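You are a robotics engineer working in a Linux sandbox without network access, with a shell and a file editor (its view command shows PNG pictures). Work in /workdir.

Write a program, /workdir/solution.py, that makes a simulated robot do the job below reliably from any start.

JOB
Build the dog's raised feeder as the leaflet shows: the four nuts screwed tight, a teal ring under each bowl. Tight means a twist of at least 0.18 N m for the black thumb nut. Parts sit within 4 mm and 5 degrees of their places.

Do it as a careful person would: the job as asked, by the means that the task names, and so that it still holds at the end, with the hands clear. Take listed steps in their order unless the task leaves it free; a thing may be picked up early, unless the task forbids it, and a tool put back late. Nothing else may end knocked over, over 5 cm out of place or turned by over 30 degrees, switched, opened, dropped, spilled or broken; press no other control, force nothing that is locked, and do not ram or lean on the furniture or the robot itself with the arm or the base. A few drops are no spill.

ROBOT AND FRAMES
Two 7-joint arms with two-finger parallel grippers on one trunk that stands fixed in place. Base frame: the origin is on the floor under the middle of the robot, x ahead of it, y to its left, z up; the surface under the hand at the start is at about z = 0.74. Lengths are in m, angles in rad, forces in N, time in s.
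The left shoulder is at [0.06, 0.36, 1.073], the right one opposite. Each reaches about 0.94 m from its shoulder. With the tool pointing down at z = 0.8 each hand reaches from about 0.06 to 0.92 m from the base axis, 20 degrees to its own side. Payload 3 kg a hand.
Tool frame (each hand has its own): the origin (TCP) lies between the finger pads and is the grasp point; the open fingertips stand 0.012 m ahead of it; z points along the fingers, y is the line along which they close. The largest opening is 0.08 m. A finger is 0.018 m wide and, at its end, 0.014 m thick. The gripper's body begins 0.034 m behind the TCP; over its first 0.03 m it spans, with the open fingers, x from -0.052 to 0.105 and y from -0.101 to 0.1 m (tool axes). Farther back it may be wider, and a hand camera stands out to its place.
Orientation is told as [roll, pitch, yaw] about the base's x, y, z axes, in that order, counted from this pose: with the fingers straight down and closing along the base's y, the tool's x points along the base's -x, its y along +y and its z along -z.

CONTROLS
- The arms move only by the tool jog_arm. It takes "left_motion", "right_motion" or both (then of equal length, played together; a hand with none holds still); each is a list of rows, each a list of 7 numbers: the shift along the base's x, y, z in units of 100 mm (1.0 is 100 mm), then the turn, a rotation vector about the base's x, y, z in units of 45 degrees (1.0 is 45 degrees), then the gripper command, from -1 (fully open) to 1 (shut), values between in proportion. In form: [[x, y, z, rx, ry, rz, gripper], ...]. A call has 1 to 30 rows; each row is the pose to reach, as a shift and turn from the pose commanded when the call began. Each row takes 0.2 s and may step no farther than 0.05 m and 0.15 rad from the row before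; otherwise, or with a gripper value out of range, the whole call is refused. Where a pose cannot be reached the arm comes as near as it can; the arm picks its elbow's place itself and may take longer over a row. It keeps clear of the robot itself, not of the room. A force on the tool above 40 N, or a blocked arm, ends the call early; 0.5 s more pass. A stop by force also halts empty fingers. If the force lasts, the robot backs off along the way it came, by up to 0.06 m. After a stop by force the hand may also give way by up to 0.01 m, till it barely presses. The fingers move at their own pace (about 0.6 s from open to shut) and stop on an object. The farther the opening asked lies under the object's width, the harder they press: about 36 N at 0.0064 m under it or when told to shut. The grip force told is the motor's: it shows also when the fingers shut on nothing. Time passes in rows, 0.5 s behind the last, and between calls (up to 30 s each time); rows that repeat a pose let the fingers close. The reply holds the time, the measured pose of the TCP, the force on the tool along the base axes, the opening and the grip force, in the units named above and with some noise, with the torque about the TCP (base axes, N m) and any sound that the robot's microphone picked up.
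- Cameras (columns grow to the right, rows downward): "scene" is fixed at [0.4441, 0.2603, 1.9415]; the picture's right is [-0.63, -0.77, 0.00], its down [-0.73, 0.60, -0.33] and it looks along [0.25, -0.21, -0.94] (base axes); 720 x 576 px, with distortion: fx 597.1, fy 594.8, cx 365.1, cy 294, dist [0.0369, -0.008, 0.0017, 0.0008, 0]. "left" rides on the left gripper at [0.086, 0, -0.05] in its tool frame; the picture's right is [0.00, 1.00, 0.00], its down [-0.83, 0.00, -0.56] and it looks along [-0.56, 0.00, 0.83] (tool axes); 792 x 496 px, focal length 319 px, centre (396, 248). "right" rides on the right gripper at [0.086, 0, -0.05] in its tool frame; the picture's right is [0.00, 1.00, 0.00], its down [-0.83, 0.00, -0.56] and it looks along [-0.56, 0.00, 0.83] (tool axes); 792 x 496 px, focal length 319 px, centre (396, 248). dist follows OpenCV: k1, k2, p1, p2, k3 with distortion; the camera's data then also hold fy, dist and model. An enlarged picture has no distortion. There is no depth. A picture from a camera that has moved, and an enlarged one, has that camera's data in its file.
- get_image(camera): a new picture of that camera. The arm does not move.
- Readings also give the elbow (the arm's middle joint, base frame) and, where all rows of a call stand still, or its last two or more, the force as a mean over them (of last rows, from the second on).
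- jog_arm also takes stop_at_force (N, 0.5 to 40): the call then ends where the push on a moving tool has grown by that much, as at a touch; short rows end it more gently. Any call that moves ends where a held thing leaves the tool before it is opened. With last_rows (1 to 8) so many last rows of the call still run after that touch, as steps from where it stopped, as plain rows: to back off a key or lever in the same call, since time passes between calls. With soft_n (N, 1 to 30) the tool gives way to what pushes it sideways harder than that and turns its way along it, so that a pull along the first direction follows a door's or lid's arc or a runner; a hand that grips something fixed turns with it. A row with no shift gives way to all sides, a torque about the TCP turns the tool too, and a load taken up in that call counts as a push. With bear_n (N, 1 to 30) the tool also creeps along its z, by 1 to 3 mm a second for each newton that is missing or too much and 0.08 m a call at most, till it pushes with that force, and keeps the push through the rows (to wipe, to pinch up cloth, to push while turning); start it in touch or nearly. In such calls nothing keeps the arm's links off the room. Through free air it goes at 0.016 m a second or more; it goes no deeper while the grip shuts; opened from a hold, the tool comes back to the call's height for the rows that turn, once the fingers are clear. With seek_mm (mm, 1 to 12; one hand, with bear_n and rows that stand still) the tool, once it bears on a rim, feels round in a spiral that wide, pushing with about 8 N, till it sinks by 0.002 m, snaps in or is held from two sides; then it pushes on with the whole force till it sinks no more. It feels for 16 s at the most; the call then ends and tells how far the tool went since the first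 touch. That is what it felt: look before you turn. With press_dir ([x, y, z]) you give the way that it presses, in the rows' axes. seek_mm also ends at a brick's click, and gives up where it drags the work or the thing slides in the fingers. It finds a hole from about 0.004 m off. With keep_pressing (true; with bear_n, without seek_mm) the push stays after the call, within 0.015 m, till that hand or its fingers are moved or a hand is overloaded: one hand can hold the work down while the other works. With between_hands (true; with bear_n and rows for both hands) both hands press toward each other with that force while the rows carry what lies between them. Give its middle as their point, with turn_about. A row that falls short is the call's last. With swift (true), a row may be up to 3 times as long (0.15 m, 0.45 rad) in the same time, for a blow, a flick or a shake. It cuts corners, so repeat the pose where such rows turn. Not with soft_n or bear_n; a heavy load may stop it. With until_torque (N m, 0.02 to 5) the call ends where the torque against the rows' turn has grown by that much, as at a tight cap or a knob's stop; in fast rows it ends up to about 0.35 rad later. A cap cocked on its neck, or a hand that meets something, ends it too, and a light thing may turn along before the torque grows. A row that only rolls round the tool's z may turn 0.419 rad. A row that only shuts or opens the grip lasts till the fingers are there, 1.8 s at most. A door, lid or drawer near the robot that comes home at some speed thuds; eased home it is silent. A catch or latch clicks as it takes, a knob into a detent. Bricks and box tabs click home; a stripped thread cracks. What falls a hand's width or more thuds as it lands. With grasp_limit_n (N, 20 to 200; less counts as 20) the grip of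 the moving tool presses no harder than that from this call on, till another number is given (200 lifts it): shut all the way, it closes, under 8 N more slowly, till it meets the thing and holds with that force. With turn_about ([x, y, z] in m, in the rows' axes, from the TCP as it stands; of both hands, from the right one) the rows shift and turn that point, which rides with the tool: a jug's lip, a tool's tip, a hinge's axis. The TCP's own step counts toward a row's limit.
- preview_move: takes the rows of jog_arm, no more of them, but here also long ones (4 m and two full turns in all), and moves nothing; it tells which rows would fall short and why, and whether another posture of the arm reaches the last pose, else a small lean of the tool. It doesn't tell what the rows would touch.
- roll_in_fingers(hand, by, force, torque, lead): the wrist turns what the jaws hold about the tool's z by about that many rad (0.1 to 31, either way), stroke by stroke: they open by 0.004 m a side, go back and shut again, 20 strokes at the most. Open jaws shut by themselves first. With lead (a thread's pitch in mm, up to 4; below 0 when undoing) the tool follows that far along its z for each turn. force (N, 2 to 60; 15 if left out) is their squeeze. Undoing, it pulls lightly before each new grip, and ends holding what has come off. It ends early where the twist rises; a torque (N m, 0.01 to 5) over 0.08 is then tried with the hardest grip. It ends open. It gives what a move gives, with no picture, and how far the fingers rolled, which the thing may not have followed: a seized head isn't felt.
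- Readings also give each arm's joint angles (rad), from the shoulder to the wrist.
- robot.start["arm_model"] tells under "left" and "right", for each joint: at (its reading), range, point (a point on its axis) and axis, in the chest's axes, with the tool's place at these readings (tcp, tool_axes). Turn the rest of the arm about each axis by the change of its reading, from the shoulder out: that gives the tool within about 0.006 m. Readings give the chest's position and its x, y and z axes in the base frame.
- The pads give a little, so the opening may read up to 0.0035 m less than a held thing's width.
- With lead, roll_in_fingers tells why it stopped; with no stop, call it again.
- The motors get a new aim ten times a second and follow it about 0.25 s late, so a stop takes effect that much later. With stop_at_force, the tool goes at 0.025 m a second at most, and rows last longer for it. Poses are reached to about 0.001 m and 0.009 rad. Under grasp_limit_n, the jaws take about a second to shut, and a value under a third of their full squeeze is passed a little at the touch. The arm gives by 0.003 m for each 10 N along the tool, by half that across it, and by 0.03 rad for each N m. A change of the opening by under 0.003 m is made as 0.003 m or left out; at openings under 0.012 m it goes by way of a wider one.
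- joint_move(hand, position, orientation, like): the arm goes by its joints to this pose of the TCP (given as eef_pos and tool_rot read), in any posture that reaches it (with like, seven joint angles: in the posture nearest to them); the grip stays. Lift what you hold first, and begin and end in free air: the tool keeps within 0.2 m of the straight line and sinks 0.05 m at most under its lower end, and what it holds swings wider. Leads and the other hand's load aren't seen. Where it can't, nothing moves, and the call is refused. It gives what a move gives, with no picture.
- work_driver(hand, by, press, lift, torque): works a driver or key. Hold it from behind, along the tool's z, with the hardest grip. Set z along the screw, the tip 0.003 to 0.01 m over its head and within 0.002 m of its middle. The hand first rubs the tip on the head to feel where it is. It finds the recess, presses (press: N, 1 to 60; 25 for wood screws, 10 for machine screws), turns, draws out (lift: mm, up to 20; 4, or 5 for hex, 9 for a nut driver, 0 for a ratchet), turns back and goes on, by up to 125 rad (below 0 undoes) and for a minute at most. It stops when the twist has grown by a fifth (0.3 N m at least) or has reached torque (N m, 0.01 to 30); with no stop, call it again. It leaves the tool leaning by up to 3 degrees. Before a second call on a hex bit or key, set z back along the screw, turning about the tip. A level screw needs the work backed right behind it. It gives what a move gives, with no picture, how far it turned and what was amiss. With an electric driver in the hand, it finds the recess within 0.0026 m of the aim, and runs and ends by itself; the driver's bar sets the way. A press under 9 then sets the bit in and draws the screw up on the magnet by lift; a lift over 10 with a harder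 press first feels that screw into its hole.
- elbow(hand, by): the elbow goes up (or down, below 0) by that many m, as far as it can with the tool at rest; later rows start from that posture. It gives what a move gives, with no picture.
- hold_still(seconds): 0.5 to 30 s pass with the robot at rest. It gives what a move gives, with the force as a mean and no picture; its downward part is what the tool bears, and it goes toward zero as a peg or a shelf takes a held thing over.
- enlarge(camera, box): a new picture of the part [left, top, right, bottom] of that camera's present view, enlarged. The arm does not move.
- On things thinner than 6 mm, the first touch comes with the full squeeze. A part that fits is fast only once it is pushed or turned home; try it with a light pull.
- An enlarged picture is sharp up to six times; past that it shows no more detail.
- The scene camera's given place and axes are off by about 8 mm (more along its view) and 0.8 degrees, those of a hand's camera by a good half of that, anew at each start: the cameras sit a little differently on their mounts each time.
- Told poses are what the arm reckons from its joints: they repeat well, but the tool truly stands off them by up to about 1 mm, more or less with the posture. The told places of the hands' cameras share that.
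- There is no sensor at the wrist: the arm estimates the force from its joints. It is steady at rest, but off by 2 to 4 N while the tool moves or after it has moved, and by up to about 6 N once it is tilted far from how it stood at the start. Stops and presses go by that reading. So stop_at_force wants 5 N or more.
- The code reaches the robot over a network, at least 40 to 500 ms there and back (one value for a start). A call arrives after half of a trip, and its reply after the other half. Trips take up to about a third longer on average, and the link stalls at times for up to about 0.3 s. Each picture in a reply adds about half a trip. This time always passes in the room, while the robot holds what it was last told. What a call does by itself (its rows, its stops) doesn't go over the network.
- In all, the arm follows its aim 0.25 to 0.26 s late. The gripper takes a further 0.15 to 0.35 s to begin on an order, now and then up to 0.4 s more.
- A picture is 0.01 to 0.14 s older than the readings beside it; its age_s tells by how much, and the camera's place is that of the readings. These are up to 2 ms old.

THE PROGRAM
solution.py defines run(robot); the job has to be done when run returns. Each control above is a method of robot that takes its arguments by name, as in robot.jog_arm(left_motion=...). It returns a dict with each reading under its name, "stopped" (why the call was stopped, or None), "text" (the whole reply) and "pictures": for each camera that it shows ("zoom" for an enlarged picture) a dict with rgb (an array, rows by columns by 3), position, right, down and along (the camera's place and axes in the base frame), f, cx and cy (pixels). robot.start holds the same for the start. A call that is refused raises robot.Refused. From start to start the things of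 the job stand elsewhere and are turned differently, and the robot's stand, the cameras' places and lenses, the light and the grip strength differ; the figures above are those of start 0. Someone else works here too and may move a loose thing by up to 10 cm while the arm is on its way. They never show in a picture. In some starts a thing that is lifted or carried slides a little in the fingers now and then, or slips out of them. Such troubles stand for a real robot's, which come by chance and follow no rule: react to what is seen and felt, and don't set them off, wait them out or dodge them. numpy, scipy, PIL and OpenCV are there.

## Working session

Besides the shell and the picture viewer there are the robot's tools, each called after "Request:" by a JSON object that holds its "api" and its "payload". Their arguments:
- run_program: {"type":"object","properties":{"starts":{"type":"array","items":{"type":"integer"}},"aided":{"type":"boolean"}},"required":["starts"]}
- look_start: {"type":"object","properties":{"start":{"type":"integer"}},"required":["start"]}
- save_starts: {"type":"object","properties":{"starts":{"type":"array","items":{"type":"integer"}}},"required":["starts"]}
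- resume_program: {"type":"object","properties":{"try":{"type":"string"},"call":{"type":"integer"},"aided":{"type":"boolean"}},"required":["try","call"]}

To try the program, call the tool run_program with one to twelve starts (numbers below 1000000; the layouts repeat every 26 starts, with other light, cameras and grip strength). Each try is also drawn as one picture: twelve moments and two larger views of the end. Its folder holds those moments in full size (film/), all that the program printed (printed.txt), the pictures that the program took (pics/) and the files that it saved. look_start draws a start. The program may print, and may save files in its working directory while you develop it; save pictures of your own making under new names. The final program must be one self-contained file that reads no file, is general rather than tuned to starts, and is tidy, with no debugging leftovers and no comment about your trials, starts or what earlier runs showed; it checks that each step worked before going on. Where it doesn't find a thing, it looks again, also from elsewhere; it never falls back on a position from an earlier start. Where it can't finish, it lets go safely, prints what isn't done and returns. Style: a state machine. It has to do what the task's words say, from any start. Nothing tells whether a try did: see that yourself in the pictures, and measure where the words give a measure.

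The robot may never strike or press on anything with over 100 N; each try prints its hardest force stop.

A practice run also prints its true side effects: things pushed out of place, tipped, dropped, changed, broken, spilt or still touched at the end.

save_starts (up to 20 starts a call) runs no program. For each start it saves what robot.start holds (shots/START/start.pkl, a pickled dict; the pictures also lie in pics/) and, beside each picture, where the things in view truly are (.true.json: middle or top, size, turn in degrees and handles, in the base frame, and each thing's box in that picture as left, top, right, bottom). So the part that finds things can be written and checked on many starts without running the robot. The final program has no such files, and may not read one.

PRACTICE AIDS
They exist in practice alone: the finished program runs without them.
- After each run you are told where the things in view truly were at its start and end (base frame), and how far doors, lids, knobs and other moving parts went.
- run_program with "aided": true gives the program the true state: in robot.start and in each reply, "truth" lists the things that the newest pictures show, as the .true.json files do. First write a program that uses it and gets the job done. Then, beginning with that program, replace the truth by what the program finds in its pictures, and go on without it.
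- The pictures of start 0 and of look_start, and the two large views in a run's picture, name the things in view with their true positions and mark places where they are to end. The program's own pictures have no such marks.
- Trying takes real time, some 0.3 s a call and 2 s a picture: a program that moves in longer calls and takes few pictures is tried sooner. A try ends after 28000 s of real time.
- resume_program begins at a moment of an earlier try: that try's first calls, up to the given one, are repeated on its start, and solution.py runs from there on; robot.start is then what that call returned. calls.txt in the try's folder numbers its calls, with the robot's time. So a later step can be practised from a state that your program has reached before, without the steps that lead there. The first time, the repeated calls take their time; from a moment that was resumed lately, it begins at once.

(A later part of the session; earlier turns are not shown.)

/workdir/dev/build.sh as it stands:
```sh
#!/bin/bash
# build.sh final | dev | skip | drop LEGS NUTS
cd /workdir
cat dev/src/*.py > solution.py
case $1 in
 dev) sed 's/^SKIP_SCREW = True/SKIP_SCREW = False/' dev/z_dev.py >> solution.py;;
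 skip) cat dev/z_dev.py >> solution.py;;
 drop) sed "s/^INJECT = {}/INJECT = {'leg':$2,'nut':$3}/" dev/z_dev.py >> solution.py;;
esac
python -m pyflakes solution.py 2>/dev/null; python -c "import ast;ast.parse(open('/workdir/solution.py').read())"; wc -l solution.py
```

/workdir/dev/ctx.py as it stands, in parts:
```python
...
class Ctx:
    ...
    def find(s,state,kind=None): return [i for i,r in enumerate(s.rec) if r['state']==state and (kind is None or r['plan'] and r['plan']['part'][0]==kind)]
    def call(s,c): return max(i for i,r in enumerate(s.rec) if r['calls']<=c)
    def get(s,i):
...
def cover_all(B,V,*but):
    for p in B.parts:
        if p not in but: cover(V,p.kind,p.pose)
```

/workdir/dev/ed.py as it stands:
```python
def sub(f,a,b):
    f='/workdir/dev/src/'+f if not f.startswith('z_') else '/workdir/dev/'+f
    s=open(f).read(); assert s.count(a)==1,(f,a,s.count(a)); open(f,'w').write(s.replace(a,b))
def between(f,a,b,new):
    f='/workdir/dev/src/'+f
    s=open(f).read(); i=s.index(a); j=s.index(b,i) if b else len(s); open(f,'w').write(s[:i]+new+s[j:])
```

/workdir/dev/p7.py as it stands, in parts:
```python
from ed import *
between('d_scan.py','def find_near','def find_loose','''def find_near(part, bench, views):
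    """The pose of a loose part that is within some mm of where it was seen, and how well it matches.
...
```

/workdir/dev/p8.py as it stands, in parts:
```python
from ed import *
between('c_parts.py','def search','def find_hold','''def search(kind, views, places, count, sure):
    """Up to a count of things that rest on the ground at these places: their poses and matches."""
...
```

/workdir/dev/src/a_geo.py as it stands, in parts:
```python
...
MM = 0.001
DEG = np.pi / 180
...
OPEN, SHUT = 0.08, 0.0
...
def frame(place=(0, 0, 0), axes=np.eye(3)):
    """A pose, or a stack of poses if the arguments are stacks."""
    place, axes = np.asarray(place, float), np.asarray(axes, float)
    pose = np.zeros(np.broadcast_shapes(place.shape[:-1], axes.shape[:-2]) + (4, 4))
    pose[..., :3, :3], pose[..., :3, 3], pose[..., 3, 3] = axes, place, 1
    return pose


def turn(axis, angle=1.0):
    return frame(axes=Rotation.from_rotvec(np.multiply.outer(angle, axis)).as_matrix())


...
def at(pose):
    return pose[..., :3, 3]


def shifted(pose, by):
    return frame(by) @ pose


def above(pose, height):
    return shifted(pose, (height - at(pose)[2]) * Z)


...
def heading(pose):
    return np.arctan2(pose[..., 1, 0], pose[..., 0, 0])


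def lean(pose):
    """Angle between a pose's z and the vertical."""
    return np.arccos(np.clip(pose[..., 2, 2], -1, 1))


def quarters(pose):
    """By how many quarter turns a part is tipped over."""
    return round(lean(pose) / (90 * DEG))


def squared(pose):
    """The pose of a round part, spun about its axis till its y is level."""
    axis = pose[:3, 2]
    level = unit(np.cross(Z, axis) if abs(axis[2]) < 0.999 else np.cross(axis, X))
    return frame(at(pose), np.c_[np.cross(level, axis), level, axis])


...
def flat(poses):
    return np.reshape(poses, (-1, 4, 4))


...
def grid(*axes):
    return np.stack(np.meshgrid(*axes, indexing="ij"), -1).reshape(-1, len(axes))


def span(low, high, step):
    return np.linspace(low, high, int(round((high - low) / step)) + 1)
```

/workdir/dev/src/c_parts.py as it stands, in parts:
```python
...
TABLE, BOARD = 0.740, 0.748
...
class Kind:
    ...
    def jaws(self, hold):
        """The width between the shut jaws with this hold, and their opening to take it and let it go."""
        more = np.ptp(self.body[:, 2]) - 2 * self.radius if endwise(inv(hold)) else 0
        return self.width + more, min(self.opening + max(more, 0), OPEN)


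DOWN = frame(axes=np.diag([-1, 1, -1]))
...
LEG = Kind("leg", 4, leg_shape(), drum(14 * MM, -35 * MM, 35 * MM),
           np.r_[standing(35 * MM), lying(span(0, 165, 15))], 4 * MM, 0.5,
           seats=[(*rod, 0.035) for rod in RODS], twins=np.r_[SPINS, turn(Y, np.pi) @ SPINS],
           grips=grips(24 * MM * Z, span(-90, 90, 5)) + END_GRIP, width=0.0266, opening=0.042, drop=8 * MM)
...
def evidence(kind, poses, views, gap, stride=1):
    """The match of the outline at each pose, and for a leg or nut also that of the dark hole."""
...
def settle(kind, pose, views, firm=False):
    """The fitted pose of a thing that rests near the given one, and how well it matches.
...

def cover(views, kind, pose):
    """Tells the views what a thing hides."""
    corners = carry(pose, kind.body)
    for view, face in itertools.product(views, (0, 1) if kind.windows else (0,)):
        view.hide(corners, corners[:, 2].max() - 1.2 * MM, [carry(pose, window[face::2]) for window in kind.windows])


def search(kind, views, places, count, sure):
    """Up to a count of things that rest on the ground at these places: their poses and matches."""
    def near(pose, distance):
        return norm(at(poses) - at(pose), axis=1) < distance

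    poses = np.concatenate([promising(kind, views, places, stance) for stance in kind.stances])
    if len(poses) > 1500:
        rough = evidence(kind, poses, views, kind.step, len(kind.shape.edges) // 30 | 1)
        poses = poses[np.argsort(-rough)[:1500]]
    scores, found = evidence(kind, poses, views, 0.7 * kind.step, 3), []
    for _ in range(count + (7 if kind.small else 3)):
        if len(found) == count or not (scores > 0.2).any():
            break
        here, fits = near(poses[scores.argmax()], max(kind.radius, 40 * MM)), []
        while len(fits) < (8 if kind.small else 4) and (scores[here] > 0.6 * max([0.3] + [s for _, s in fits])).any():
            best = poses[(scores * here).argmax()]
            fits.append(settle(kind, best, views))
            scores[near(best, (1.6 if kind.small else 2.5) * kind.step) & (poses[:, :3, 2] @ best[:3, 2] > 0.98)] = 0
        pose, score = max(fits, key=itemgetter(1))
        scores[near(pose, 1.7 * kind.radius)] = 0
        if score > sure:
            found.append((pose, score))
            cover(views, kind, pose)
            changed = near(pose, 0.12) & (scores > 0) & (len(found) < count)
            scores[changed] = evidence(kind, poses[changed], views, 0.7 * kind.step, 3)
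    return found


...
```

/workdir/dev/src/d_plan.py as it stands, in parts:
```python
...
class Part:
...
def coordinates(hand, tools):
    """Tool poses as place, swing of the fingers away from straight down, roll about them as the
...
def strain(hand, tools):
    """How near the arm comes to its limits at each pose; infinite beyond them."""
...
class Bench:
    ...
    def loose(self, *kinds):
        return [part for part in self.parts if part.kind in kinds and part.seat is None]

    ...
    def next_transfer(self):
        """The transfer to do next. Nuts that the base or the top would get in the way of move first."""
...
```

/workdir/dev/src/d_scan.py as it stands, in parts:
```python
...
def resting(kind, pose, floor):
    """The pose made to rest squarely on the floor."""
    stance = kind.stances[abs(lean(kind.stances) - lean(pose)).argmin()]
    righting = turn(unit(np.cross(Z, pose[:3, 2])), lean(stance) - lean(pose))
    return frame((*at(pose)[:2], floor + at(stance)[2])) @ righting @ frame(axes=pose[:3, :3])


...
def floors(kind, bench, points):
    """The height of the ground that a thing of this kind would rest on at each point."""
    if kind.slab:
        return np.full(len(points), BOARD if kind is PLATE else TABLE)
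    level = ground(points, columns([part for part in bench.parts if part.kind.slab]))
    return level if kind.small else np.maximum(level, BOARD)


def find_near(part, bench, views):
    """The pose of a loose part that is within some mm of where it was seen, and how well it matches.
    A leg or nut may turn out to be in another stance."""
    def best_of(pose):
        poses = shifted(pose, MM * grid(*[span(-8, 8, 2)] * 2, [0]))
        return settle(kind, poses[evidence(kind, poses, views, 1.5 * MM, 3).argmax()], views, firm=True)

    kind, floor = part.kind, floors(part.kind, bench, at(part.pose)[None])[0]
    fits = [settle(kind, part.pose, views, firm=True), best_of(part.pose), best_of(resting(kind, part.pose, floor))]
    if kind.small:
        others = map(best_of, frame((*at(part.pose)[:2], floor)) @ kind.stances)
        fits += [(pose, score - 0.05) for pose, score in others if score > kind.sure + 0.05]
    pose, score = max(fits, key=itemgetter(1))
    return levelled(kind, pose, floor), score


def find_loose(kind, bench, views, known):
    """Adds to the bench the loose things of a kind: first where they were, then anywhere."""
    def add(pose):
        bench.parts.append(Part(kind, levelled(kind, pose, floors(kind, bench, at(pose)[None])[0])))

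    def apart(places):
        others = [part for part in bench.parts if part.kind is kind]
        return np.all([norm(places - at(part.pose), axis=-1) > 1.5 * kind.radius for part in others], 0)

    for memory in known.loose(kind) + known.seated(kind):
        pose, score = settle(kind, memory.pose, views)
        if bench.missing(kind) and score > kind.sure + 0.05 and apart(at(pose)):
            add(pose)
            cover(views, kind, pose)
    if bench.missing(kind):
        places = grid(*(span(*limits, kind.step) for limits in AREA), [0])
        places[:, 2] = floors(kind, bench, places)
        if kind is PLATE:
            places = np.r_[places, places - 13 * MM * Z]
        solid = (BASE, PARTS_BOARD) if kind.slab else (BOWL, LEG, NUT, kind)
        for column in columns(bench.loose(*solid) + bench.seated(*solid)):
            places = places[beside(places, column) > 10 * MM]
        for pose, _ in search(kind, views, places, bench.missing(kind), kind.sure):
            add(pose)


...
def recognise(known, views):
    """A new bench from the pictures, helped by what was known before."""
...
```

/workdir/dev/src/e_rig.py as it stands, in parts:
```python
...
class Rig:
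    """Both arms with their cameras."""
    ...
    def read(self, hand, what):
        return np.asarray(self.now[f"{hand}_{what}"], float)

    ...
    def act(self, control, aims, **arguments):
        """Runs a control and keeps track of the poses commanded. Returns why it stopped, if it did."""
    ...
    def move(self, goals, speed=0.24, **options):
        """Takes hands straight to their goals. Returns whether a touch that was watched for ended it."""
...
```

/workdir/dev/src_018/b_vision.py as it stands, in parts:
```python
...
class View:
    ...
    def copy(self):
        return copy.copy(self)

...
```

```bash
cd /workdir/dev; export OMP_NUM_THREADS=1 OPENBLAS_NUM_THREADS=1; python - <<'E'
from ctx import *
C=Ctx('019_start150')
for i in range(C.call(262),C.call(286)+1):
    r=C.rec[i]; q=r['plan']
    if q:
        print(i,r['state'],r['calls'],q['hand'])
        for k in ('pick','put'):
            p=q[k]; pl,sw,ro,be=coordinates(q['hand'],p)
            print('   ',k,pl.round(3),'z',p[:3,2].round(2),'x',p[:3,0].round(2),'roll %.0f bearing %.0f'%(ro/DEG,be/DEG),'strain',strain(q['hand'],p[None]),strain(q['hand'],above(p,0.96)[None]))
E
grep -l "out of reach" /workdir/runs/*/log.txt | while read f; do echo $f; grep "out of reach" $f | cut -c1-200 | head -4; done; cat /workdir/dev/t_wrist.py | head -50
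```

```text
54 fetch 262 left
    pick [0.623 0.31  0.762] z [ 0.35 -0.36 -0.87] x [-0.6   0.63 -0.5 ] roll -41 bearing -5 strain [0.50428788] [0.35356225]
    put [0.691 0.012 0.828] z [ 0.43  0.75 -0.5 ] x [0.25 0.43 0.87] roll -91 bearing -29 strain [4.27182373] [4.25949084]
55 carry 271 left
    pick [0.623 0.31  0.761] z [ 0.34 -0.36 -0.87] x [-0.59  0.63 -0.5 ] roll -42 bearing -5 strain [0.49914492] [0.35344903]
    put [0.691 0.012 0.828] z [ 0.43  0.75 -0.5 ] x [0.25 0.43 0.87] roll -91 bearing -29 strain [4.27182373] [4.25949084]
56 lower 276 left
    pick [0.623 0.31  0.761] z [ 0.34 -0.36 -0.87] x [-0.59  0.63 -0.5 ] roll -42 bearing -5 strain [0.49914492] [0.35344903]
    put [0.69  0.013 0.828] z [ 0.43  0.75 -0.5 ] x [0.25 0.43 0.87] roll -91 bearing -29 strain [4.24548709] [4.23383059]
57 release 282 left
    pick [0.623 0.31  0.761] z [ 0.34 -0.36 -0.87] x [-0.59  0.63 -0.5 ] roll -42 bearing -5 strain [0.49914492] [0.35344903]
    put [0.69  0.013 0.828] z [ 0.43  0.75 -0.5 ] x [0.25 0.43 0.87] roll -91 bearing -29 strain [4.24548709] [4.23383059]
58 recover 286 left
    pick [0.623 0.31  0.761] z [ 0.34 -0.36 -0.87] x [-0.59  0.63 -0.5 ] roll -42 bearing -5 strain [0.49914492] [0.35344903]
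    put [0.69  0.013 0.828] z [ 0.43  0.75 -0.5 ] x [0.25 0.43 0.87] roll -91 bearing -29 strain [4.24548709] [4.23383059]
/workdir/runs/019_start150/log.txt
     | 272 jog_arm left hand out of reach, approached as far as the arm can: row 13 (row 13: joint 1 at its end (1 is at the shou {'l': ([0.6785, 0.0667, 0.9597], [-0.7, -1.5, 1.7])}
     | 273 jog_arm left hand out of reach, approached as far as the arm can: row 1 (row 1: joint 1 at its end (1 is at the should {'l': ([0.6781, 0.0662, 0.96], [-0.3, -1.8, 1.8])}
     | 277 jog_arm left hand out of reach, approached as far as the arm can: row 1 (row 1: joint 1 at its end (1 is at the should {'l': ([0.6779, 0.0662, 0.9602], [-0.2, -1.6, 1.8])}
     | 278 jog_arm left hand out of reach, approached as far as the arm can: row 1 (row 1: joint 1 at its end (1 is at the should {'l': ([0.6779, 0.0662, 0.9601], [-0.2, -1.6, 1.9])}
from core import *
R=pickle.load(open('../runs/013_start73/rec.pkl','rb')); M=R['model']['left']
def fk(q):
    T=frame((0,0,1.073)); out=[]
    for i in range(7):
        p=np.array(M['point'][i]); a=unit(np.array(M['axis'][i]))
        out.append((carry(T,p[None])[0],T[:3,:3]@a))
        T=T@frame(p)@turn(a,q[i]-M['at'][i])@frame(-p)
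    return out,T@frame(M['tcp'],np.array(M['tool_axes']).T)
ims=[]
for r in R['rec']:
    J,t=fk(r['q']); print('fk err',(at(t)-at(r['tool'])).round(4),'W',J[5][0].round(3),'model W',wrist('left',r['tool'][None])[0].round(3),'axis6',J[5][1].round(2),'axis5',J[4][1].round(2),'elbow',J[3][0].round(3))
    for cam in ('right','scene'):
        v=View(r[cam],R['lenses']['right'][0] if cam=='right' else MOUNT)
        im=r[cam]['rgb'][...,::-1].copy(); k=2; im=cv2.resize(im,None,fx=k,fy=k,interpolation=cv2.INTER_CUBIC)
        def dots(P,col):
            for p in v.project(P): cv2.circle(im,tuple(((p+.5)*k).astype(int)),1,col,-1)
        W,a6=J[5]; a5=J[4][1]; b=np.cross(a5,a6); A=np.linspace(0,2*np.pi,60)[:,None]
        for off,rad,col in ((-.05,.05,(0,0,255)),(0,.05,(0,255,0)),(.05,.05,(255,0,0)),(.12,.04,(255,0,255)),(-.12,.04,(0,255,255))):
            dots(W+off*a6+rad*(np.cos(A)*a5+np.sin(A)*b),col)
        dots(W+np.linspace(0,.38,39)[:,None]*a5,(0,255,0))
        c=((v.project(W[None])[0]+.5)*k).astype(int); im=cv2.copyMakeBorder(im,600,600,600,600,0); c+=600
        h=(330,240) if cam=='right' else (165,120)
        ims.append(cv2.resize(im[c[1]-h[1]:c[1]+h[1],c[0]-h[0]:c[0]+h[0]],(660,480)))
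cv2.imwrite('s1.png',np.vstack([np.hstack(ims[:2]),np.hstack(ims[2:])]))
```

```bash
cd /workdir; cat > solution.py <<'E'
import numpy as np
def run(robot):
    s=robot.start
    for h in ('left','right'):
        print(h, s[h+'_joint angles'], s[h+'_elbow'], s[h+'_eef_pos'], s[h+'_tool_rot'])
    print(s['text'])
E
grep -h "^END" runs/01[89]*/log.txt | cut -c1-200; sed -n 85,106p runs/019_start150/log.txt | cut -c1-200
```

```text
END t1659 c566 [] troubles 6 elbows {'left': [0.14, 0.48, 1.01], 'right': [-0.4, -0.17, 1.15]}
END t1758 c581 [] troubles 6 elbows {'left': [0.2, 0.44, 1.03], 'right': [-0.57, -0.07, 1.08]}
END t494 c278 ['1 leg(s) not in place', '1 top(s) not in place', '4 nut(s) not in place', '2 ring(s) not in place', '2 bowl(s) not in place'] troubles 3 elbows {'left': [0.2, 0.62, 1.0], 'right': [-0.
END t278 c164 ['1 leg(s) not in place', '1 top(s) not in place', '4 nut(s) not in place', '2 ring(s) not in place', '2 bowl(s) not in place'] troubles 1 elbows {'left': [0.22, 0.47, 1.04], 'right': [-
END t1440 c416 [] troubles 0 elbows {'left': [0.15, 0.46, 1.03], 'right': [-0.4, -0.12, 1.15]}
END t1557 c495 [] troubles 1 elbows {'left': [0.16, 0.46, 1.02], 'right': [-0.38, -0.16, 1.12]}
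END t1491 c458 [] troubles 0 elbows {'left': [0.16, 0.46, 1.02], 'right': [-0.41, -0.15, 1.11]}
END t1655 c495 [] troubles 1 elbows {'left': [0.15, 0.47, 1.0], 'right': [-0.38, -0.14, 1.08]}
END t866 c391 ['1 leg(s) not in place', '1 top(s) not in place', '4 nut(s) not in place', '2 ring(s) not in place', '2 bowl(s) not in place'] troubles 4 elbows {'left': [0.2, 0.43, 1.08], 'right': [-0
END t576 c259 ['2 leg(s) not in place', '1 top(s) not in place', '4 nut(s) not in place', '2 ring(s) not in place', '2 bowl(s) not in place'] troubles 4 elbows {'left': [0.04, 0.5, 1.0], 'right': [-0.
END t687 c337 ['1 leg(s) not in place', '1 top(s) not in place', '4 nut(s) not in place', '2 ring(s) not in place', '2 bowl(s) not in place'] troubles 4 elbows {'left': [0.21, 0.4, 1.02], 'right': [-0
END t646 c348 ['2 ring(s) not in place', '2 bowl(s) not in place', '1 nut(s) not tight'] troubles 4 elbows {'left': [0.21, 0.49, 1.05], 'right': [-0.48, -0.16, 1.1]}
END t834 c476 ['2 ring(s) not in place', '2 bowl(s) not in place', '1 nut(s) not tight'] troubles 8 elbows {'left': [0.23, 0.67, 1.02], 'right': [-0.39, -0.13, 1.1]}
END t619 c340 ['2 ring(s) not in place', '2 bowl(s) not in place', '1 nut(s) not tight'] troubles 4 elbows {'left': [0.24, 0.47, 1.1], 'right': [-0.38, -0.23, 1.21]}
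FETCH t356 c197 left nut [0.879 0.221 0.75 ] -> None [0.731 0.445 0.758] cost 4.4 tilt 15
   part nut score 0.67 moved [0.6 0.2 0. ] err [0.7 0.1 0. ] tilt 0/0.0
     | 206 jog_arm stopped in row 7 (left hand): the held thing left the tool; the commanded pose is now the measured one {'l': ([0.8794, 0.2212, 0.8975], [-1.7, -0.3, 0.1])}
TROUBLE fetch stopped in row 7 (left hand): the held thing left the tool; the commanded pose is now the measured one t384 c206
RECOVER t384 c206
SURVEY t388 c208
   seated leg True 0.88 0.89 [ 0.2 -0.8  0.9] err [-0.1 -0.1  0.5] tilt 0/0.1
   seated leg True 0.86 0.91 [ 0.5 -0.4  1.2] err [ 0.2 -0.8  0.8] tilt 0/0.3
   seated leg True 0.84 0.85 [-0.  -0.4  0.9] err [-0.3 -0.8  0.5] tilt 0/0.3
   found 8 BA(764,179,761) l0(693,339,796) l1(833,340,796) l3(835,20,796) TO(761,586,772) b(823,-137,772) b(859,-342,770,L9) r(667,-254,756) r(667,-98,756) PA(760,538,748) BO(745,-176,748) l(639,292,7
   odd: [('leg', 'err [-53.9 -45.5 -42.5] tilt 0/90.0')] 
   true: []
FETCH t399 c220 left nut [0.879 0.221 0.75 ] -> None [0.815 0.446 0.758] cost 5.1 tilt 15
   part nut score 0.66 moved [0.6 0.3 0. ] err [ 0.9 -0.5  0. ] tilt 0/0.0
   hold nut 0.85 moved [0.1 0.  0.1] rot [ 0. -0. -0.] err [ 0.4 -0.1 -0.1] tilt 0/0.3 | planned err [ 0.4 -0.1  0. ] tilt 0/0.2
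   part nut score 0.94 moved [-0.5  0.5  0. ] err [-0.1  0.1  0. ] tilt 0/0.0
FETCH t438 c241 right nut [0.617 0.274 0.75 ] -> None [ 0.763 -0.273  0.758] cost 11.8 tilt 30
   part nut score 0.72 moved [ 0.  -0.4  0. ] err [ 1.2 -0.5  0. ] tilt 0/0.0
   hold nut 0.92 moved [ 0.2  0.1 -0.1] rot [-0.1 -0.   0.1] err [ 0.2 -0.4 -0.5] tilt 1/0.4 | planned err [ 0.4 -0.6 -0.6] tilt 1/0.3
   part nut score 0.95 moved [ 1.  -1.3  0. ] err [ 0.4 -0.2  0. ] tilt 0/0.0
FETCH t478 c262 left leg [0.639 0.292 0.754] -> 2 [0.695 0.019 0.796] cost 11.0 tilt 30
   part leg score 0.96 moved [0.1 0.4 0. ] err [ 0.2 -0.1  0.5] tilt 90/90.0
```

Request:
{"api": "resume_program", "payload": {"try": "019_start150", "call": 272, "aided": true}}

```text
start 150: the program ran to its end; ended at 500 s after 0 calls; force stops 0; side effects: feeder leg is still touched; picture: runs/020_start150/film.png
truly, at the start (base frame, m): feeder base middle [0.765, 0.185, 0.8], turned -90.0 degrees; feeder top middle [0.76, 0.587, 0.767], turned 0.0 degrees; white leg middle [0.901, 0.455, 0.783], turned -180.0 degrees; white leg middle [0.944, 0.308, 0.775], turned 164.0 degrees; white leg middle [0.549, 0.355, 0.753], turned 171.0 degrees; white leg middle [0.6, 0.326, 0.775], turned -28.0 degrees; teal ring middle [0.667, -0.097, 0.755], turned 90.0 degrees; small steel bowl middle [0.823, -0.136, 0.772], turned 86.0 degrees; teal ring middle [0.667, -0.253, 0.755], turned 90.0 degrees; small steel bowl middle [0.858, -0.341, 0.771], turned -66.0 degrees; black thumb nut middle [0.926, 0.256, 0.75], turned 85.0 degrees; black thumb nut middle [0.669, 0.468, 0.758], turned -3.0 degrees; black thumb nut middle [0.605, 0.24, 0.75], turned 86.0 degrees; black thumb nut middle [0.593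, 0.443, 0.758], turned 12.0 degrees; grey bowl board middle [0.745, -0.175, 0.744], turned -90.0 degrees
truly, at the end (base frame, m): feeder base middle [0.764, 0.18, 0.8], turned -90.0 degrees; feeder top middle [0.76, 0.587, 0.767], turned 0.0 degrees; white leg middle [0.833, 0.34, 0.796], turned 165.0 degrees; white leg middle [0.835, 0.02, 0.796], turned 135.0 degrees; white leg middle [0.693, 0.338, 0.796], turned -73.0 degrees; white leg middle [0.685, 0.066, 0.936], turned -23.0 degrees; teal ring middle [0.667, -0.097, 0.755], turned 90.0 degrees; small steel bowl middle [0.823, -0.136, 0.772], turned 86.0 degrees; teal ring middle [0.667, -0.253, 0.755], turned 90.0 degrees; small steel bowl middle [0.858, -0.341, 0.771], turned -66.0 degrees; black thumb nut middle [0.815, 0.446, 0.758], turned 91.0 degrees; black thumb nut middle [0.669, 0.468, 0.758], turned -3.0 degrees; black thumb nut middle [0.764, -0.274, 0.758], turned 40.0 degrees; black thumb nut middle [0.593, 0.443, 0.758], turned 12.0 degrees; grey bowl board middle [0.745, -0.175, 0.744], turned -90.0 degrees
left [2.857, -1.349, -1.616, 1.634, -2.026, 2.028, -0.66] [0.38, 0.3681, 1.1391] [0.6782, 0.0669, 0.9599] [0.354, 0.77, -1.709]
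right [-0.3, -0.436, 0.0, 2.496, 0.005, 1.079, -0.305] [0.004, -0.343, 1.3939] [0.4496, -0.48, 1.0802] [0.004, -0.005, 0.002]
clock: 499.9
left_eef_pos: [0.6782, 0.0669, 0.9599]
left_tool_rot: [0.354, 0.77, -1.709]
left_contact_force: [-0.7, -1.5, 1.7]
left_torque: [0.03, -0.16, 0.09]
left_width: 0.0269
left_gripper_force: 35.5
left_joint angles: [2.857, -1.349, -1.616, 1.634, -2.026, 2.028, -0.66]
left_elbow: [0.38, 0.3681, 1.1391]
left hand out of reach, approached as far as the arm can: row 13 (row 13: joint 1 at its end (1 is at the shoulder); short by 0.009 m and 0.052 rad)
right_eef_pos: [0.4496, -0.48, 1.0802]
right_tool_rot: [0.004, -0.005, 0.002]
right_contact_force: [-0.7, -0.5, 1.1]
right_torque: [0.0, -0.16, -0.02]
right_width: 0.0422
right_gripper_force: 0.0
right_joint angles: [-0.3, -0.436, 0.0, 2.496, 0.005, 1.079, -0.305]
right_elbow: [0.004, -0.343, 1.3939]
left joints allow a turn about the tool's z of: [2.967, -2.793]
chest position: [0.0001, -0.0001, 1.0731]
chest axes: [[1.0, 0.0, 0.0], [0.0, 1.0, 0.0], [0.0, 0.0, 1.0]]
```

```bash
cd /workdir/dev; export OMP_NUM_THREADS=1 OPENBLAS_NUM_THREADS=1; python - <<'E'
from ctx import *
C=Ctx('019_start150'); put=C.rec[55]['plan']['put']
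src=''.join(open(f).read() for f in sorted(glob.glob('/workdir/dev/src/*.py')))
src+='''

def run(robot):
    put=np.array(%r)
    rig=Rig(robot); rig.jaws['left']=SHUT
    def tell(w): print(w, rig.now['left_joint angles'], rig.now['left_elbow'], rig.now['left_eef_pos'], rig.now['left_width'], rig.now['clock'], rig.now['stopped'], [l for l in rig.now['text'].split('\\n') if 'reach' in l])
    rig.move({'left':above(rig.aim['left'],1.06)}); tell('up')
    goal=above(put,1.06)
    rig.act('joint_move',{'left':goal},hand='left',position=at(goal).tolist(),orientation=Rotation.from_matrix((goal@DOWN)[:3,:3]).as_euler('xyz').tolist(),like=[0.276, -0.19, 0.106, 2.391, 0.028, 0.941, 0.368]); tell('joint'); print(rig.now['text'])
    rig.move({'left':above(put,0.96)}); tell('down')
    rig.move({'left':above(put,0.92)}); tell('down')
'''%(put.tolist(),)
open('/workdir/solution.py','w').write(src)
E
```

```text
(no output)
```

Request:
{"api": "resume_program", "payload": {"try": "019_start150", "call": 272, "aided": true}}

```text
start 150: the program crashed; ended at 501 s after 2 calls; force stops 0; side effects: feeder leg is still touched; picture: runs/021_start150/film.png
truly, at the start (base frame, m): feeder base middle [0.765, 0.185, 0.8], turned -90.0 degrees; feeder top middle [0.76, 0.587, 0.767], turned 0.0 degrees; white leg middle [0.901, 0.455, 0.783], turned -180.0 degrees; white leg middle [0.944, 0.308, 0.775], turned 164.0 degrees; white leg middle [0.549, 0.355, 0.753], turned 171.0 degrees; white leg middle [0.6, 0.326, 0.775], turned -28.0 degrees; teal ring middle [0.667, -0.097, 0.755], turned 90.0 degrees; small steel bowl middle [0.823, -0.136, 0.772], turned 86.0 degrees; teal ring middle [0.667, -0.253, 0.755], turned 90.0 degrees; small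 steel bowl middle [0.858, -0.341, 0.771], turned -66.0 degrees; black thumb nut middle [0.926, 0.256, 0.75], turned 85.0 degrees; black thumb nut middle [0.669, 0.468, 0.758], turned -3.0 degrees; black thumb nut middle [0.605, 0.24, 0.75], turned 86.0 degrees; black thumb nut middle [0.593, 0.443, 0.758], turned 12.0 degrees; grey bowl board middle [0.745, -0.175, 0.744], turned -90.0 degrees
truly, at the end (base frame, m): feeder base middle [0.764, 0.18, 0.8], turned -90.0 degrees; feeder top middle [0.76, 0.587, 0.767], turned 0.0 degrees; white leg middle [0.833, 0.34, 0.796], turned 165.0 degrees; white leg middle [0.835, 0.02, 0.796], turned 135.0 degrees; white leg middle [0.693, 0.338, 0.796], turned -73.0 degrees; white leg middle [0.685, 0.068, 0.998], turned -22.0 degrees; teal ring middle [0.667, -0.097, 0.755], turned 90.0 degrees; small steel bowl middle [0.823, -0.136, 0.772], turned 86.0 degrees; teal ring middle [0.667, -0.253, 0.755], turned 90.0 degrees; small steel bowl middle [0.858, -0.341, 0.771], turned -66.0 degrees; black thumb nut middle [0.815, 0.446, 0.758], turned 91.0 degrees; black thumb nut middle [0.669, 0.468, 0.758], turned -3.0 degrees; black thumb nut middle [0.764, -0.274, 0.758], turned 40.0 degrees; black thumb nut middle [0.593, 0.443, 0.758], turned 12.0 degrees; grey bowl board middle [0.745, -0.175, 0.744], turned -90.0 degrees
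up [2.861, -1.239, -1.583, 1.597, -1.934, 2.044, -0.705] [0.3697, 0.364, 1.1749] [0.6785, 0.0684, 1.0217] 0.0269 501.1 None ['left hand out of reach, approached as far as the arm can: row 3 (row 3: joint 1 at its end (1 is at the shoulder); short by 0.022 m and 0.0 rad)']
Traceback (most recent call last):
  File "solution.py", line 1667, in run
    rig.act('joint_move',{'left':goal},hand='left',position=at(goal).tolist(),orientation=Rotation.from_matrix((goal@DOWN)[:3,:3]).as_euler('xyz').tolist(),like=[0.276, -0.19, 0.106, 2.391, 0.028, 0.941, 0.368]); tell('joint'); print(rig.now['text'])
    ~~~~~~~^^^^^^^^^^^^^^^^^^^^^^^^^^^^^^^^^^^^^^^^^^^^^^^^^^^^^^^^^^^^^^^^^^^^^^^^^^^^^^^^^^^^^^^^^^^^^^^^^^^^^^^^^^^^^^^^^^^^^^^^^^^^^^^^^^^^^^^^^^^^^^^^^^^^^^^^^^^^^^^^^^^^^^^^^^^^^^^^^^^^^^^^^^^^^^^^^^^^^^^^
  File "solution.py", line 1222, in act
    self.now = getattr(self.robot, control)(**arguments)
               ~~~~~~~~~~~~~~~~~~~~~~~~~~~~^^^^^^^^^^^^^
Refused: it found no way there; nothing moved
```

```bash
cd /workdir/dev; ./build.sh final; cat ed.py t_near.py; grep -n "" ../runs/019_start138/log.txt | sed -n '/DROPPED/,$p' | grep -v "seated\|frame\| rod " | cut -c1-330 | tail -32
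```

```text
1658 solution.py
def sub(f,a,b):
    f='/workdir/dev/src/'+f if not f.startswith('z_') else '/workdir/dev/'+f
    s=open(f).read(); assert s.count(a)==1,(f,a,s.count(a)); open(f,'w').write(s.replace(a,b))
def between(f,a,b,new):
    f='/workdir/dev/src/'+f
    s=open(f).read(); i=s.index(a); j=s.index(b,i) if b else len(s); open(f,'w').write(s[:i]+new+s[j:])
# find_near on every fetch of some runs, against the old firm fit
from ctx import *
import sys
for run in sys.argv[1:]:
    C=Ctx(run); o=[]
    for i in C.find('fetch'):
        B,P,V=C.get(i)
        if not V: continue
        cover_all(B,V,P.part); a,sa=settle(P.part.kind,P.part.pose,V,True); b,sb=find_near(P.part,B,V)
        d=(at(b)-at(a))*1e3
        if abs(d).max()>1 or sb<0.6: o.append('%s c%d %.2f>%.2f %s'%(P.part.kind.name,C.rec[i]['calls'],sa,sb,d.round(1)))
    print(run,len(C.find('fetch')),'; '.join(o),flush=True)
67:   part leg score 0.93 moved [0.7 0.5 0. ] err [-0.4 -0.2  0. ] tilt 0/0.0
68:   hold leg 0.48 moved [-0.2  0.1  0.6] rot [-0.  -0.3  0. ] err [-0.2  0.2 -0.6] tilt 0/0.3 | planned err [-0.6  0.2 -0. ] tilt 0/0.1
73:FETCH t445 c216 right nut [0.63  0.2   0.754] -> None [ 0.612 -0.294  0.758] cost 24.7 tilt 30
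74:   part nut score 0.87 moved [1.5 0.1 0. ] err [0.8 0.6 0.5] tilt 90/90.0
75:   hold nut 0.58 moved [-0.   1.4  1. ] rot [-0.1 -0.   0.1] err [-0.6  1.4 -0.4] tilt 31/20.0 | planned err [1.  1.2 0.3] tilt 31/20.0
76:   part nut score 0.66 moved [10.2  1.7  0. ] err [-0.   1.1  0. ] tilt 0/0.0
77:DRAW_NEAR t481 c236
80:FETCH t500 c248 left nut [0.927 0.244 0.75 ] -> None [0.902 0.341 0.758] cost 8.9 tilt 30
81:   part nut score 0.93 moved [1.3 1.2 0. ] err [-0.1  1.1  0. ] tilt 0/0.0
82:   hold nut 0.93 moved [-0.5  0.1  0.4] rot [0.  0.1 0. ] err [ 0.7  0.7 -0.4] tilt 0/0.4 | planned err [0.8 0.9 0.1] tilt 0/0.2
83:   part nut score 0.92 moved [-0.9 -1.5  0. ] err [-0.2 -0.3  0. ] tilt 0/0.0
84:SURVEY t535 c268
88:   found 8 BA(724,85,761) l0(655,245,796) l1(795,245,796) l2(654,-75,796) TO(763,482,772) b(882,-393,772) b(822,-197,772) r(667,-197,756) r(638,-408,754,L6) PA(763,435,748) BO(745,-275,748) l(736,366,766,L89) n(590,161,750) n(734,-328,758) n(623,-292,758) n(900,339,758) 
89:   odd: [('leg', 'err [ 3.4 -0.4 -9.1] tilt 66/90.0')] 
90:   true: [('whi', [733, 366, 775], 66)]
91:FETCH t550 c280 left leg [0.736 0.366 0.766] -> 3 [ 0.794 -0.075  0.796] cost 16.1 tilt 30
92:   part leg score 0.49 moved [-3.2  3.3  0. ] err [ 0.2  2.9 -9.1] tilt 66/90.0
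93:   hold leg 0.49 moved [ 8.4 -0.1 -9.8] rot [-0.  18.8 -0. ] err [-0.9  4.5 -5.7] tilt 156/18.9 | planned err [ 1.5 -8.  -3.4] tilt 156/0.1
96:TROUBLE carry the leg sits too badly in the fingers t579 c294
97:RECOVER t579 c294
98:SURVEY t595 c300
102:   found 8 BA(724,85,761) l0(654,245,796) l1(794,245,796) l2(654,-75,796) TO(763,482,772) b(883,-394,772) b(822,-197,772) r(667,-197,756) r(638,-408,753,L6) PA(763,435,748) BO(745,-275,748) n(590,161,750) n(735,-328,758) n(623,-292,758) n(900,339,758) 
103:   odd: [] 
104:   true: [('whi', [735, 366, 775], 66)]
108:   found 20 BA(725,85,761) l0(655,246,796) l1(795,245,796) l2(654,-74,796) TO(764,483,772) b(883,-394,772) b(823,-197,772) r(667,-197,756) r(638,-408,753,L6) PA(763,435,748) BO(745,-275,748) n(590,161,750) n(735,-329,758) n(623,-292,758) n(900,339,758) 
109:   odd: [] 
110:   true: [('whi', [735, 366, 775], 66)]
114:   found 24 BA(725,86,761) l0(655,246,796) l1(795,245,796) l2(654,-74,796) TO(763,483,772) b(883,-394,772) b(823,-197,772) r(667,-197,756) r(638,-408,754,L6) PA(763,435,748) BO(745,-275,748) n(590,161,750) n(734,-329,758) n(623,-292,758) n(901,339,758) 
115:   odd: [] 
116:   true: [('whi', [735, 366, 775], 66)]
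117:FINISH t661 c336
118:END t687 c337 ['1 leg(s) not in place', '1 top(s) not in place', '4 nut(s) not in place', '2 ring(s) not in place', '2 bowl(s) not in place'] troubles 4 elbows {'left': [0.21, 0.4, 1.02], 'right': [-0.48, -0.13, 1.09]}
```

```bash
cd /workdir/dev; grep -n "" ../runs/019_start150/log.txt | sed -n '50,84p;120,160p' | grep -v "seated\|frame\| rod " | cut -c1-260
```

```text
52:FETCH t244 c135 left leg [0.645 0.288 0.764] -> 0 [0.697 0.344 0.796] cost 8.9 tilt 40
53:   part leg score 0.84 moved [ -5.1   4.8 -10.4] err [-0.3 -0.1  0.5] tilt 90/90.0
54:     | 141 jog_arm stopped in row 8 (left hand): the force on the tool changed by as much as was asked; the commanded pose now li {'l': ([0.6573, 0.2743, 0.778], [-0.2, -2.3, 1.3])}
55:   feel short 16.6
56:TROUBLE fetch the hand did not get to the leg t256 c141
57:RECOVER t256 c141
58:SURVEY t260 c143
61:   found 8 BA(765,182,761) l1(836,342,796) l3(833,22,796) TO(761,587,772) b(823,-137,772) b(859,-342,770,L9) r(667,-254,756) r(667,-98,756) PA(761,539,748) BO(745,-176,748) l(549,354,754,L89) l(640,293,754,L89) n(594,442,758) n(670,468,758) n(925,255,750) n
62:   odd: [('leg', 'err [ 0.2 -0.6  0.5] tilt 90/90.0'), ('leg', 'err [-0.3 -0.2  0.5] tilt 90/90.0')] 
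63:   true: [('whi', [549, 355, 753], 90), ('whi', [640, 293, 753], 90)]
64:FETCH t271 c155 left leg [0.549 0.354 0.754] -> 0 [0.696 0.343 0.796] cost 8.1 tilt 35
65:   part leg score 0.85 moved [0.2 0.8 0. ] err [0.3 0.2 0.5] tilt 90/90.0
66:   hold leg 0.66 moved [-0.  -0.3  0.2] rot [ 0.3 -0.1 -0.4] err [-0.4  1.   0.2] tilt 1/0.3 | planned err [-0.3  1.3  0.3] tilt 1/0.1
69:     | 173 jog_arm stopped in row 7 (left hand): the force on the tool changed by as much as was asked; the commanded pose now li {'l': ([0.6931, 0.3504, 0.8958], [-0.5, -1.5, -0.5])}
70:   feel short 68.1
71:     | 174 jog_arm the left tool went since the first touch: [-0.0048, -0.0041, -0.0003] ; stopped in row 3 (left hand): it sank and bears again, or is held from two sides; the commanded pose is now th {'l': ([0.6879, 0.3464, 0.8199], [0.3, -1.8, -1.1])}
74:FETCH t326 c179 left nut [0.925 0.255 0.75 ] -> None [0.761 0.451 0.758] cost 7.9 tilt 30
75:   part nut score -0.11 moved [-5.6  6.6  0. ] err [40.6 40.3  0. ] tilt 0/0.0
76:TROUBLE fetch the nut is not where it was t337 c183
77:RECOVER t337 c183
78:SURVEY t341 c185
82:   found 8 BA(764,179,761) l0(693,339,796) l1(833,340,796) l3(835,20,796) TO(761,587,772) b(823,-137,772) b(859,-342,770,L9) r(667,-254,756) r(667,-98,756) PA(760,539,748) BO(745,-176,748) l(639,293,754,L89) n(594,443,758) n(669,468,758) n(617,274,750) n(87
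83:   odd: [('leg', 'err [-54.  -45.4 -42.5] tilt 0/90.0')] 
84:   true: []
120:RECOVER t529 c286
121:SURVEY t531 c287
125:   found 8 BA(764,179,761) l0(693,338,796) l1(833,340,796) l3(836,20,796) TO(761,587,772) b(823,-137,772) b(859,-342,770,L9) r(667,-254,756) r(667,-98,756) PA(760,538,748) BO(745,-176,748) l(661,95,754,L90) n(594,442,758) n(669,468,758) n(815,446,758) n(76
126:   odd: [('leg', 'err [-0.6 -0.  -0.5] tilt 90/90.0')] 
127:   true: [('whi', [662, 95, 754], 90)]
128:FETCH t542 c299 right leg [0.661 0.095 0.754] -> None [0.696 0.169 0.774] cost 10.6 tilt 40
129:   part leg score 0.84 moved [ 1.1 -0.5  0. ] err [ 0.4 -0.6 -0.5] tilt 90/90.0
130:   hold leg 0.21 NONE | planned err [ 0.3 -1.3 -1.9] tilt 90/90.1
131:   part leg score 0.80 moved [ 4.9 -1.4  0. ] err [ 0.1 -1.1  0.1] tilt 90/90.0
132:FETCH t594 c320 left leg [0.701 0.168 0.774] -> 2 [0.696 0.018 0.796] cost 8.2 tilt 35
133:   part leg score 0.85 moved [0.1 1.3 0. ] err [0.2 0.2 0.1] tilt 90/90.0
134:   hold leg 0.9 moved [ 0.4 -0.2  0.1] rot [ 0.2  0.1 -0.3] err [-0.   0.7 -0.6] tilt 180/0.4 | planned err [ 0.2  0.7 -0.2] tilt 180/0.4
138:TROUBLE release the base is not where it was t634 c343
139:RECOVER t634 c343
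140:SURVEY t636 c344
145:   found 8 BA(764,179,761) l0(693,338,796) l1(833,340,796) l2(696,18,796) l3(836,20,796) TO(761,586,772) b(823,-137,772) b(858,-342,771,L10) r(667,-254,756) r(667,-98,756) PA(760,538,748) BO(745,-176,748) n(594,443,758) n(670,468,758) n(815,446,758) n(764,
146:   odd: [] 
147:   true: [('whi', [697, 19, 796], 180)]
148:DRAW_NEAR t648 c356
151:FETCH t672 c368 left top [0.761 0.586 0.772] -> 0 [0.702 0.179 0.841] cost 1.3 tilt 0
152:   part top score 0.80 moved [-0.3  0.6  0. ] err [0.3 0.1 0. ] tilt 0/0.0 dyaw 0.3
153:   hold top 0.86 moved [-0.   0.   0.5] rot [ 0.1 -0.2  0. ] err [-0.1 -0.3  0.1] tilt 0/0.2 dyaw 0.3 | planned err [-0.2 -0.4  0.7] tilt 0/0.1 dyaw 0.3
155:   eased top c386 z 0.3 [0.  0.4 2.9] [ 0.18 -0.11  0.08]
158:FETCH t710 c389 left nut [0.594 0.443 0.758] -> 1 [0.772 0.34  0.858] cost 2.0 tilt 0
159:   part nut score 0.94 moved [-0.7  0.1  0. ] err [ 0.  -0.4  0. ] tilt 0/0.0
160:   hold nut 0.59 moved [-0.   0.1  0.1] rot [ 0.  -0.1 -0. ] err [ 1.5 -0.2 -0.7] tilt 0/0.3 | planned err [ 1.4 -0.2 -0.6] tilt 0/0.3
```

```bash
cd /workdir/dev; export OMP_NUM_THREADS=1 OPENBLAS_NUM_THREADS=1; cp -r src src_019; python - <<'E'
from ed import *
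sub('c_parts.py','''def cover(views, kind, pose):''','''def best_fit(kind, fits, views):
    """The best of these fits. A lying leg that matches poorly may have an end propped up on something."""
    pose, score = max(fits, key=itemgetter(1))
    if kind is not LEG or quarters(pose) != 1 or score > 0.75:
        return pose, score
    yaws, pitches, levels = grid(span(-10, 10, 10) * DEG, span(-35, 35, 10) * DEG, [TABLE, BOARD]).T
    heights = levels + kind.body[1, 2] * abs(np.sin(pitches)) + kind.radius * np.cos(pitches)
    level = turn(Z, heading(squared(pose) @ turn(Y, -90 * DEG)) + yaws) @ turn(Y, 90 * DEG + pitches)
    poses = flat(shifted(level, (at(pose) * [1, 1, 0] + np.outer(heights, Z))
                         + MM * grid(*[span(-12, 12, 4)] * 2, [0])[:, None]))
    other, better = settle(kind, poses[evidence(kind, poses, views, 3 * MM, 5).argmax()], views)
    return (other, better) if better > max(score, kind.sure) + 0.1 else (pose, score)


def cover(views, kind, pose):''')
sub('c_parts.py','''        pose, score = max(fits, key=itemgetter(1))
        scores[near''','''        pose, score = best_fit(kind, fits, views)
        scores[near''')
sub('d_scan.py','''    pose, score = max(fits, key=itemgetter(1))
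    return levelled''','''    pose, score = best_fit(kind, fits, views)
    return levelled''')
E
cat > t_prop.py <<'E'
from ctx import *
import sys,time
def desc(p): return '%s(%d,%d,%d,L%d)'%(p.kind.name[0],*(at(p.pose)*1e3).round(),lean(p.pose)/DEG)
C=Ctx('019_start138')
for c in (268,300):
    i=[i for i in C.find('survey') if C.rec[i]['calls']==c][0]; B,P,V=C.get(i); t=time.time()
    N=recognise(B,[v.copy() for v in V[:8]]); print(c,[desc(p) for p in N.loose(LEG)],time.time()-t)
    pl=N.next_transfer(); print(pl and (pl.hand,pl.cost,desc(pl.part),desc(pl.target),pl.target.seat))
i=C.call(280); B,P,V=C.get(i); cover_all(B,V,P.part); p,s=find_near(P.part,B,V); print(desc(Part(LEG,p)),s)
E
python t_prop.py; cat t_rec.py
```

```text
268 ['l(733,366,774,L66)'] 7.366844415664673
('left', np.float64(4.743919115826755), 'l(733,366,774,L66)', 'l(794,-75,796,L0)', 3)
300 ['l(736,368,771,L89)'] 7.543880939483643
('left', np.float64(13.40133108420802), 'l(736,368,771,L89)', 'l(794,-75,796,L0)', 3)
l(733,367,776,L64) 0.7809098660257968
from core import *
import time,sys
from multiprocessing import Pool
def one(run):
    V=survey_views(run); t=time.time(); B=recognise(Bench(),[v.copy() for v in V]); t1=time.time()-t
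    W=world(int(run.split('start')[1])); o=[]
    t=time.time(); B2=recognise(B,[v.copy() for v in V]); t2=time.time()-t
    for b in (B,B2):
        e={}
        for p in b.parts:
            d=min((w for w in W if w.kind is p.kind),key=lambda w:norm(at(w.pose)-at(p.pose))); e[p.kind.name]=max(e.get(p.kind.name,0),norm(at(d.pose)-at(p.pose))*1e3)
        o.append('%d '%len(b.parts)+' '.join('%.0f'%v for v in e.values()))
    return '%s %.0fs %.0fs '%(run,t1,t2)+' | '.join(o)
cv2.setNumThreads(1)
for l in Pool(2).imap(one,RUNS): print(l,flush=True)
```

```bash
cd /workdir/dev; export OMP_NUM_THREADS=1 OPENBLAS_NUM_THREADS=1; python - <<'E'
from ed import *
sub('d_scan.py','''        pose, score = settle(kind, memory.pose, views)
''','''        pose, score = best_fit(kind, [settle(kind, memory.pose, views)], views)
''')
E
cat > t_prop.py <<'E'
from ctx import *
import core,sys,time
def desc(p): return '%s(%d,%d,%d,L%d)'%(p.kind.name[0],*(at(p.pose)*1e3).round(),lean(p.pose)/DEG)
old=core.settle
def spy(kind,pose,views,firm=False):
    r=old(kind,pose,views,firm)
    if kind is LEG and norm(at(pose)[:2]-[.735,.366])<.05: print('    ',desc(Part(kind,pose)),'->',desc(Part(kind,r[0])),round(r[1],2))
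    return r
core.settle=spy
C=Ctx('019_start138')
for c in (300,):
    i=[i for i in C.find('survey') if C.rec[i]['calls']==c][0]; B,P,V=C.get(i); t=time.time()
    N=recognise(B,[v.copy() for v in V[:8]]); print(c,[desc(p) for p in N.loose(LEG)],time.time()-t)
E
python t_prop.py
```

```text
     l(733,369,766,L90) -> l(737,366,768,L88) 0.53
     l(733,366,775,L65) -> l(735,366,774,L66) 0.9
300 ['l(735,366,774,L66)'] 3.2375409603118896
```

```bash
cd /workdir/dev; export OMP_NUM_THREADS=1 OPENBLAS_NUM_THREADS=1; sed -i 's/    N=recognise(B,/    B.parts=[p for p in B.parts if p not in B.loose(LEG)]; N=recognise(B,/; s/for c in (300,)/for c in (268,300)/' t_prop.py; python t_prop.py
```

```text
     l(731,380,762,L89) -> l(734,376,768,L88) 0.34
     l(731,392,762,L89) -> l(733,386,767,L91) 0.29
     l(735,364,762,L89) -> l(736,366,766,L86) 0.65
     l(732,366,775,L65) -> l(733,366,774,L66) 0.9
268 ['l(733,366,774,L66)'] 7.187446594238281
     l(731,392,762,L89) -> l(733,390,774,L89) 0.26
     l(739,364,762,L89) -> l(738,365,765,L83) 0.36
     l(731,380,762,L89) -> l(736,376,768,L87) 0.33
     l(735,364,762,L89) -> l(735,368,761,L86) 0.21
     l(738,369,765,L85) -> l(736,368,771,L81) 0.6
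300 ['l(736,368,771,L89)'] 7.3119566440582275
```

```bash
cd /workdir/dev; export OMP_NUM_THREADS=1 OPENBLAS_NUM_THREADS=1; python - <<'E'
from ed import *
between('c_parts.py','def best_fit(','def cover(','''def settle_near(kind, poses, views, reach, firm=False):
    """The same for a thing that is shifted by up to the reach from one of these poses."""
    poses = flat(shifted(poses, grid(*[span(-reach, reach, reach / 4)] * 2, [0])[:, None]))
    return settle(kind, poses[evidence(kind, poses, views, 0.2 * reach, 3).argmax()], views, firm)


def best_fit(kind, fits, views):
    """The best of these fits. A lying leg that matches poorly may have an end propped up on something."""
    pose, score = max(fits, key=itemgetter(1))
    if kind is not LEG or quarters(pose) != 1 or score > 0.75:
        return pose, score
    spots = frame(grid(*at(pose)[:2, None], [TABLE, BOARD]))[:, None]
    ways = flat(spots @ turn(Z, heading(squared(pose) @ turn(Y, -90 * DEG)) + span(-7, 7, 7) * DEG))
    propped = []
    for pitch in np.array([-34, -24, -14, 14, 24, 34]) * DEG:
        height = kind.body[1, 2] * abs(np.sin(pitch)) + kind.radius * np.cos(pitch)
        propped.append(settle_near(kind, ways @ frame(height * Z) @ turn(Y, 90 * DEG + pitch), views, 12 * MM))
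    other, better = max(propped, key=itemgetter(1))
    return (other, better) if better > max(score, kind.sure) + 0.1 else (pose, score)


''')
between('d_scan.py','    def best_of(pose):','    pose, score = best_fit(kind, fits','''    kind, floor = part.kind, floors(part.kind, bench, at(part.pose)[None])[0]
    best_of = functools.partial(settle_near, kind, views=views, reach=8 * MM, firm=True)
    fits = [settle(kind, part.pose, views, firm=True), best_of(part.pose), best_of(resting(kind, part.pose, floor))]
    if kind.small:
        others = map(best_of, frame((*at(part.pose)[:2], floor)) @ kind.stances)
        fits += [(pose, score - 0.05) for pose, score in others if score > kind.sure + 0.05]
''')
E
python t_prop.py; (python t_near.py 019_start138 019_start150 019_start133 019_start130 &  python t_near.py 019_start144 019_start153 018_start107 018_start118 018_start124; wait) | cut -c1-700
```

```text
     l(731,380,762,L89) -> l(734,376,768,L88) 0.34
     l(731,392,762,L89) -> l(733,386,767,L91) 0.29
     l(735,364,762,L89) -> l(736,366,766,L86) 0.65
     l(733,369,771,L55) -> l(733,366,774,L63) 0.88
     l(733,366,775,L65) -> l(733,366,774,L66) 0.9
     l(733,369,770,L76) -> l(734,366,774,L68) 0.88
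     l(733,369,770,L103) -> l(734,366,773,L102) 0.36
     l(736,366,767,L114) -> l(735,366,770,L110) 0.3
     l(733,366,771,L123) -> l(735,365,768,L119) 0.33
268 ['l(733,366,774,L66)'] 9.524503231048584
     l(731,392,762,L89) -> l(733,390,774,L89) 0.26
     l(739,364,762,L89) -> l(738,365,765,L83) 0.36
     l(731,380,762,L89) -> l(736,376,768,L87) 0.33
     l(735,364,762,L89) -> l(735,368,761,L86) 0.21
     l(735,368,771,L55) -> l(735,366,774,L64) 0.89
     l(735,365,775,L65) -> l(736,366,774,L67) 0.89
     l(735,368,770,L76) -> l(736,366,774,L67) 0.89
     l(738,368,762,L103) -> l(737,367,768,L100) 0.35
     l(738,365,767,L114) -> l(737,366,770,L109) 0.31
     l(735,365,771,L123) -> l(737,366,768,L119) 0.33
300 ['l(736,366,774,L67)'] 9.380270957946777
019_start138 9 leg c280 0.49>0.78 [-0.3 -2.2  9.4]
019_start144 14 
019_start153 14 
019_start150 19 leg c113 0.46>0.46 [ 0.  -0.  -0.1]; leg c135 0.24>0.83 [ -4.1   7.4 -10.3]; nut c179 -0.11>-0.11 [-5.   7.2  0. ]
019_start133 10 
018_start107 22 leg c154 0.54>0.55 [ 0.  -0.  -0.5]; ring c413 0.37>0.92 [-0.2 -0.1 -2.8]; ring c431 0.37>0.92 [ 0.1  0.3 -2.5]; ring c449 0.36>0.92 [-0.4 -0.3 -2.8]; ring c467 0.40>0.93 [ 0.5  1.6 -3. ]; ring c485 0.44>0.93 [ 0.1  1.8 -3. ]; ring c503 0.51>0.92 [-0.2  1.5 -2.7]
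018_start118 5 leg c116 0.49>0.49 [0.  0.  0.6]
019_start130 10 leg c277 0.51>0.51 [ 0.   0.  -0.3]
018_start124 16 leg c94 0.49>0.49 [-0.   0.   0.2]; ring c371 0.90>0.90 [ 0.  -0.   1.1]; ring c417 0.92>0.92 [0. 0. 1.]; bowl c466 0.86>0.87 [ 0.1 -0.   1.1]
```

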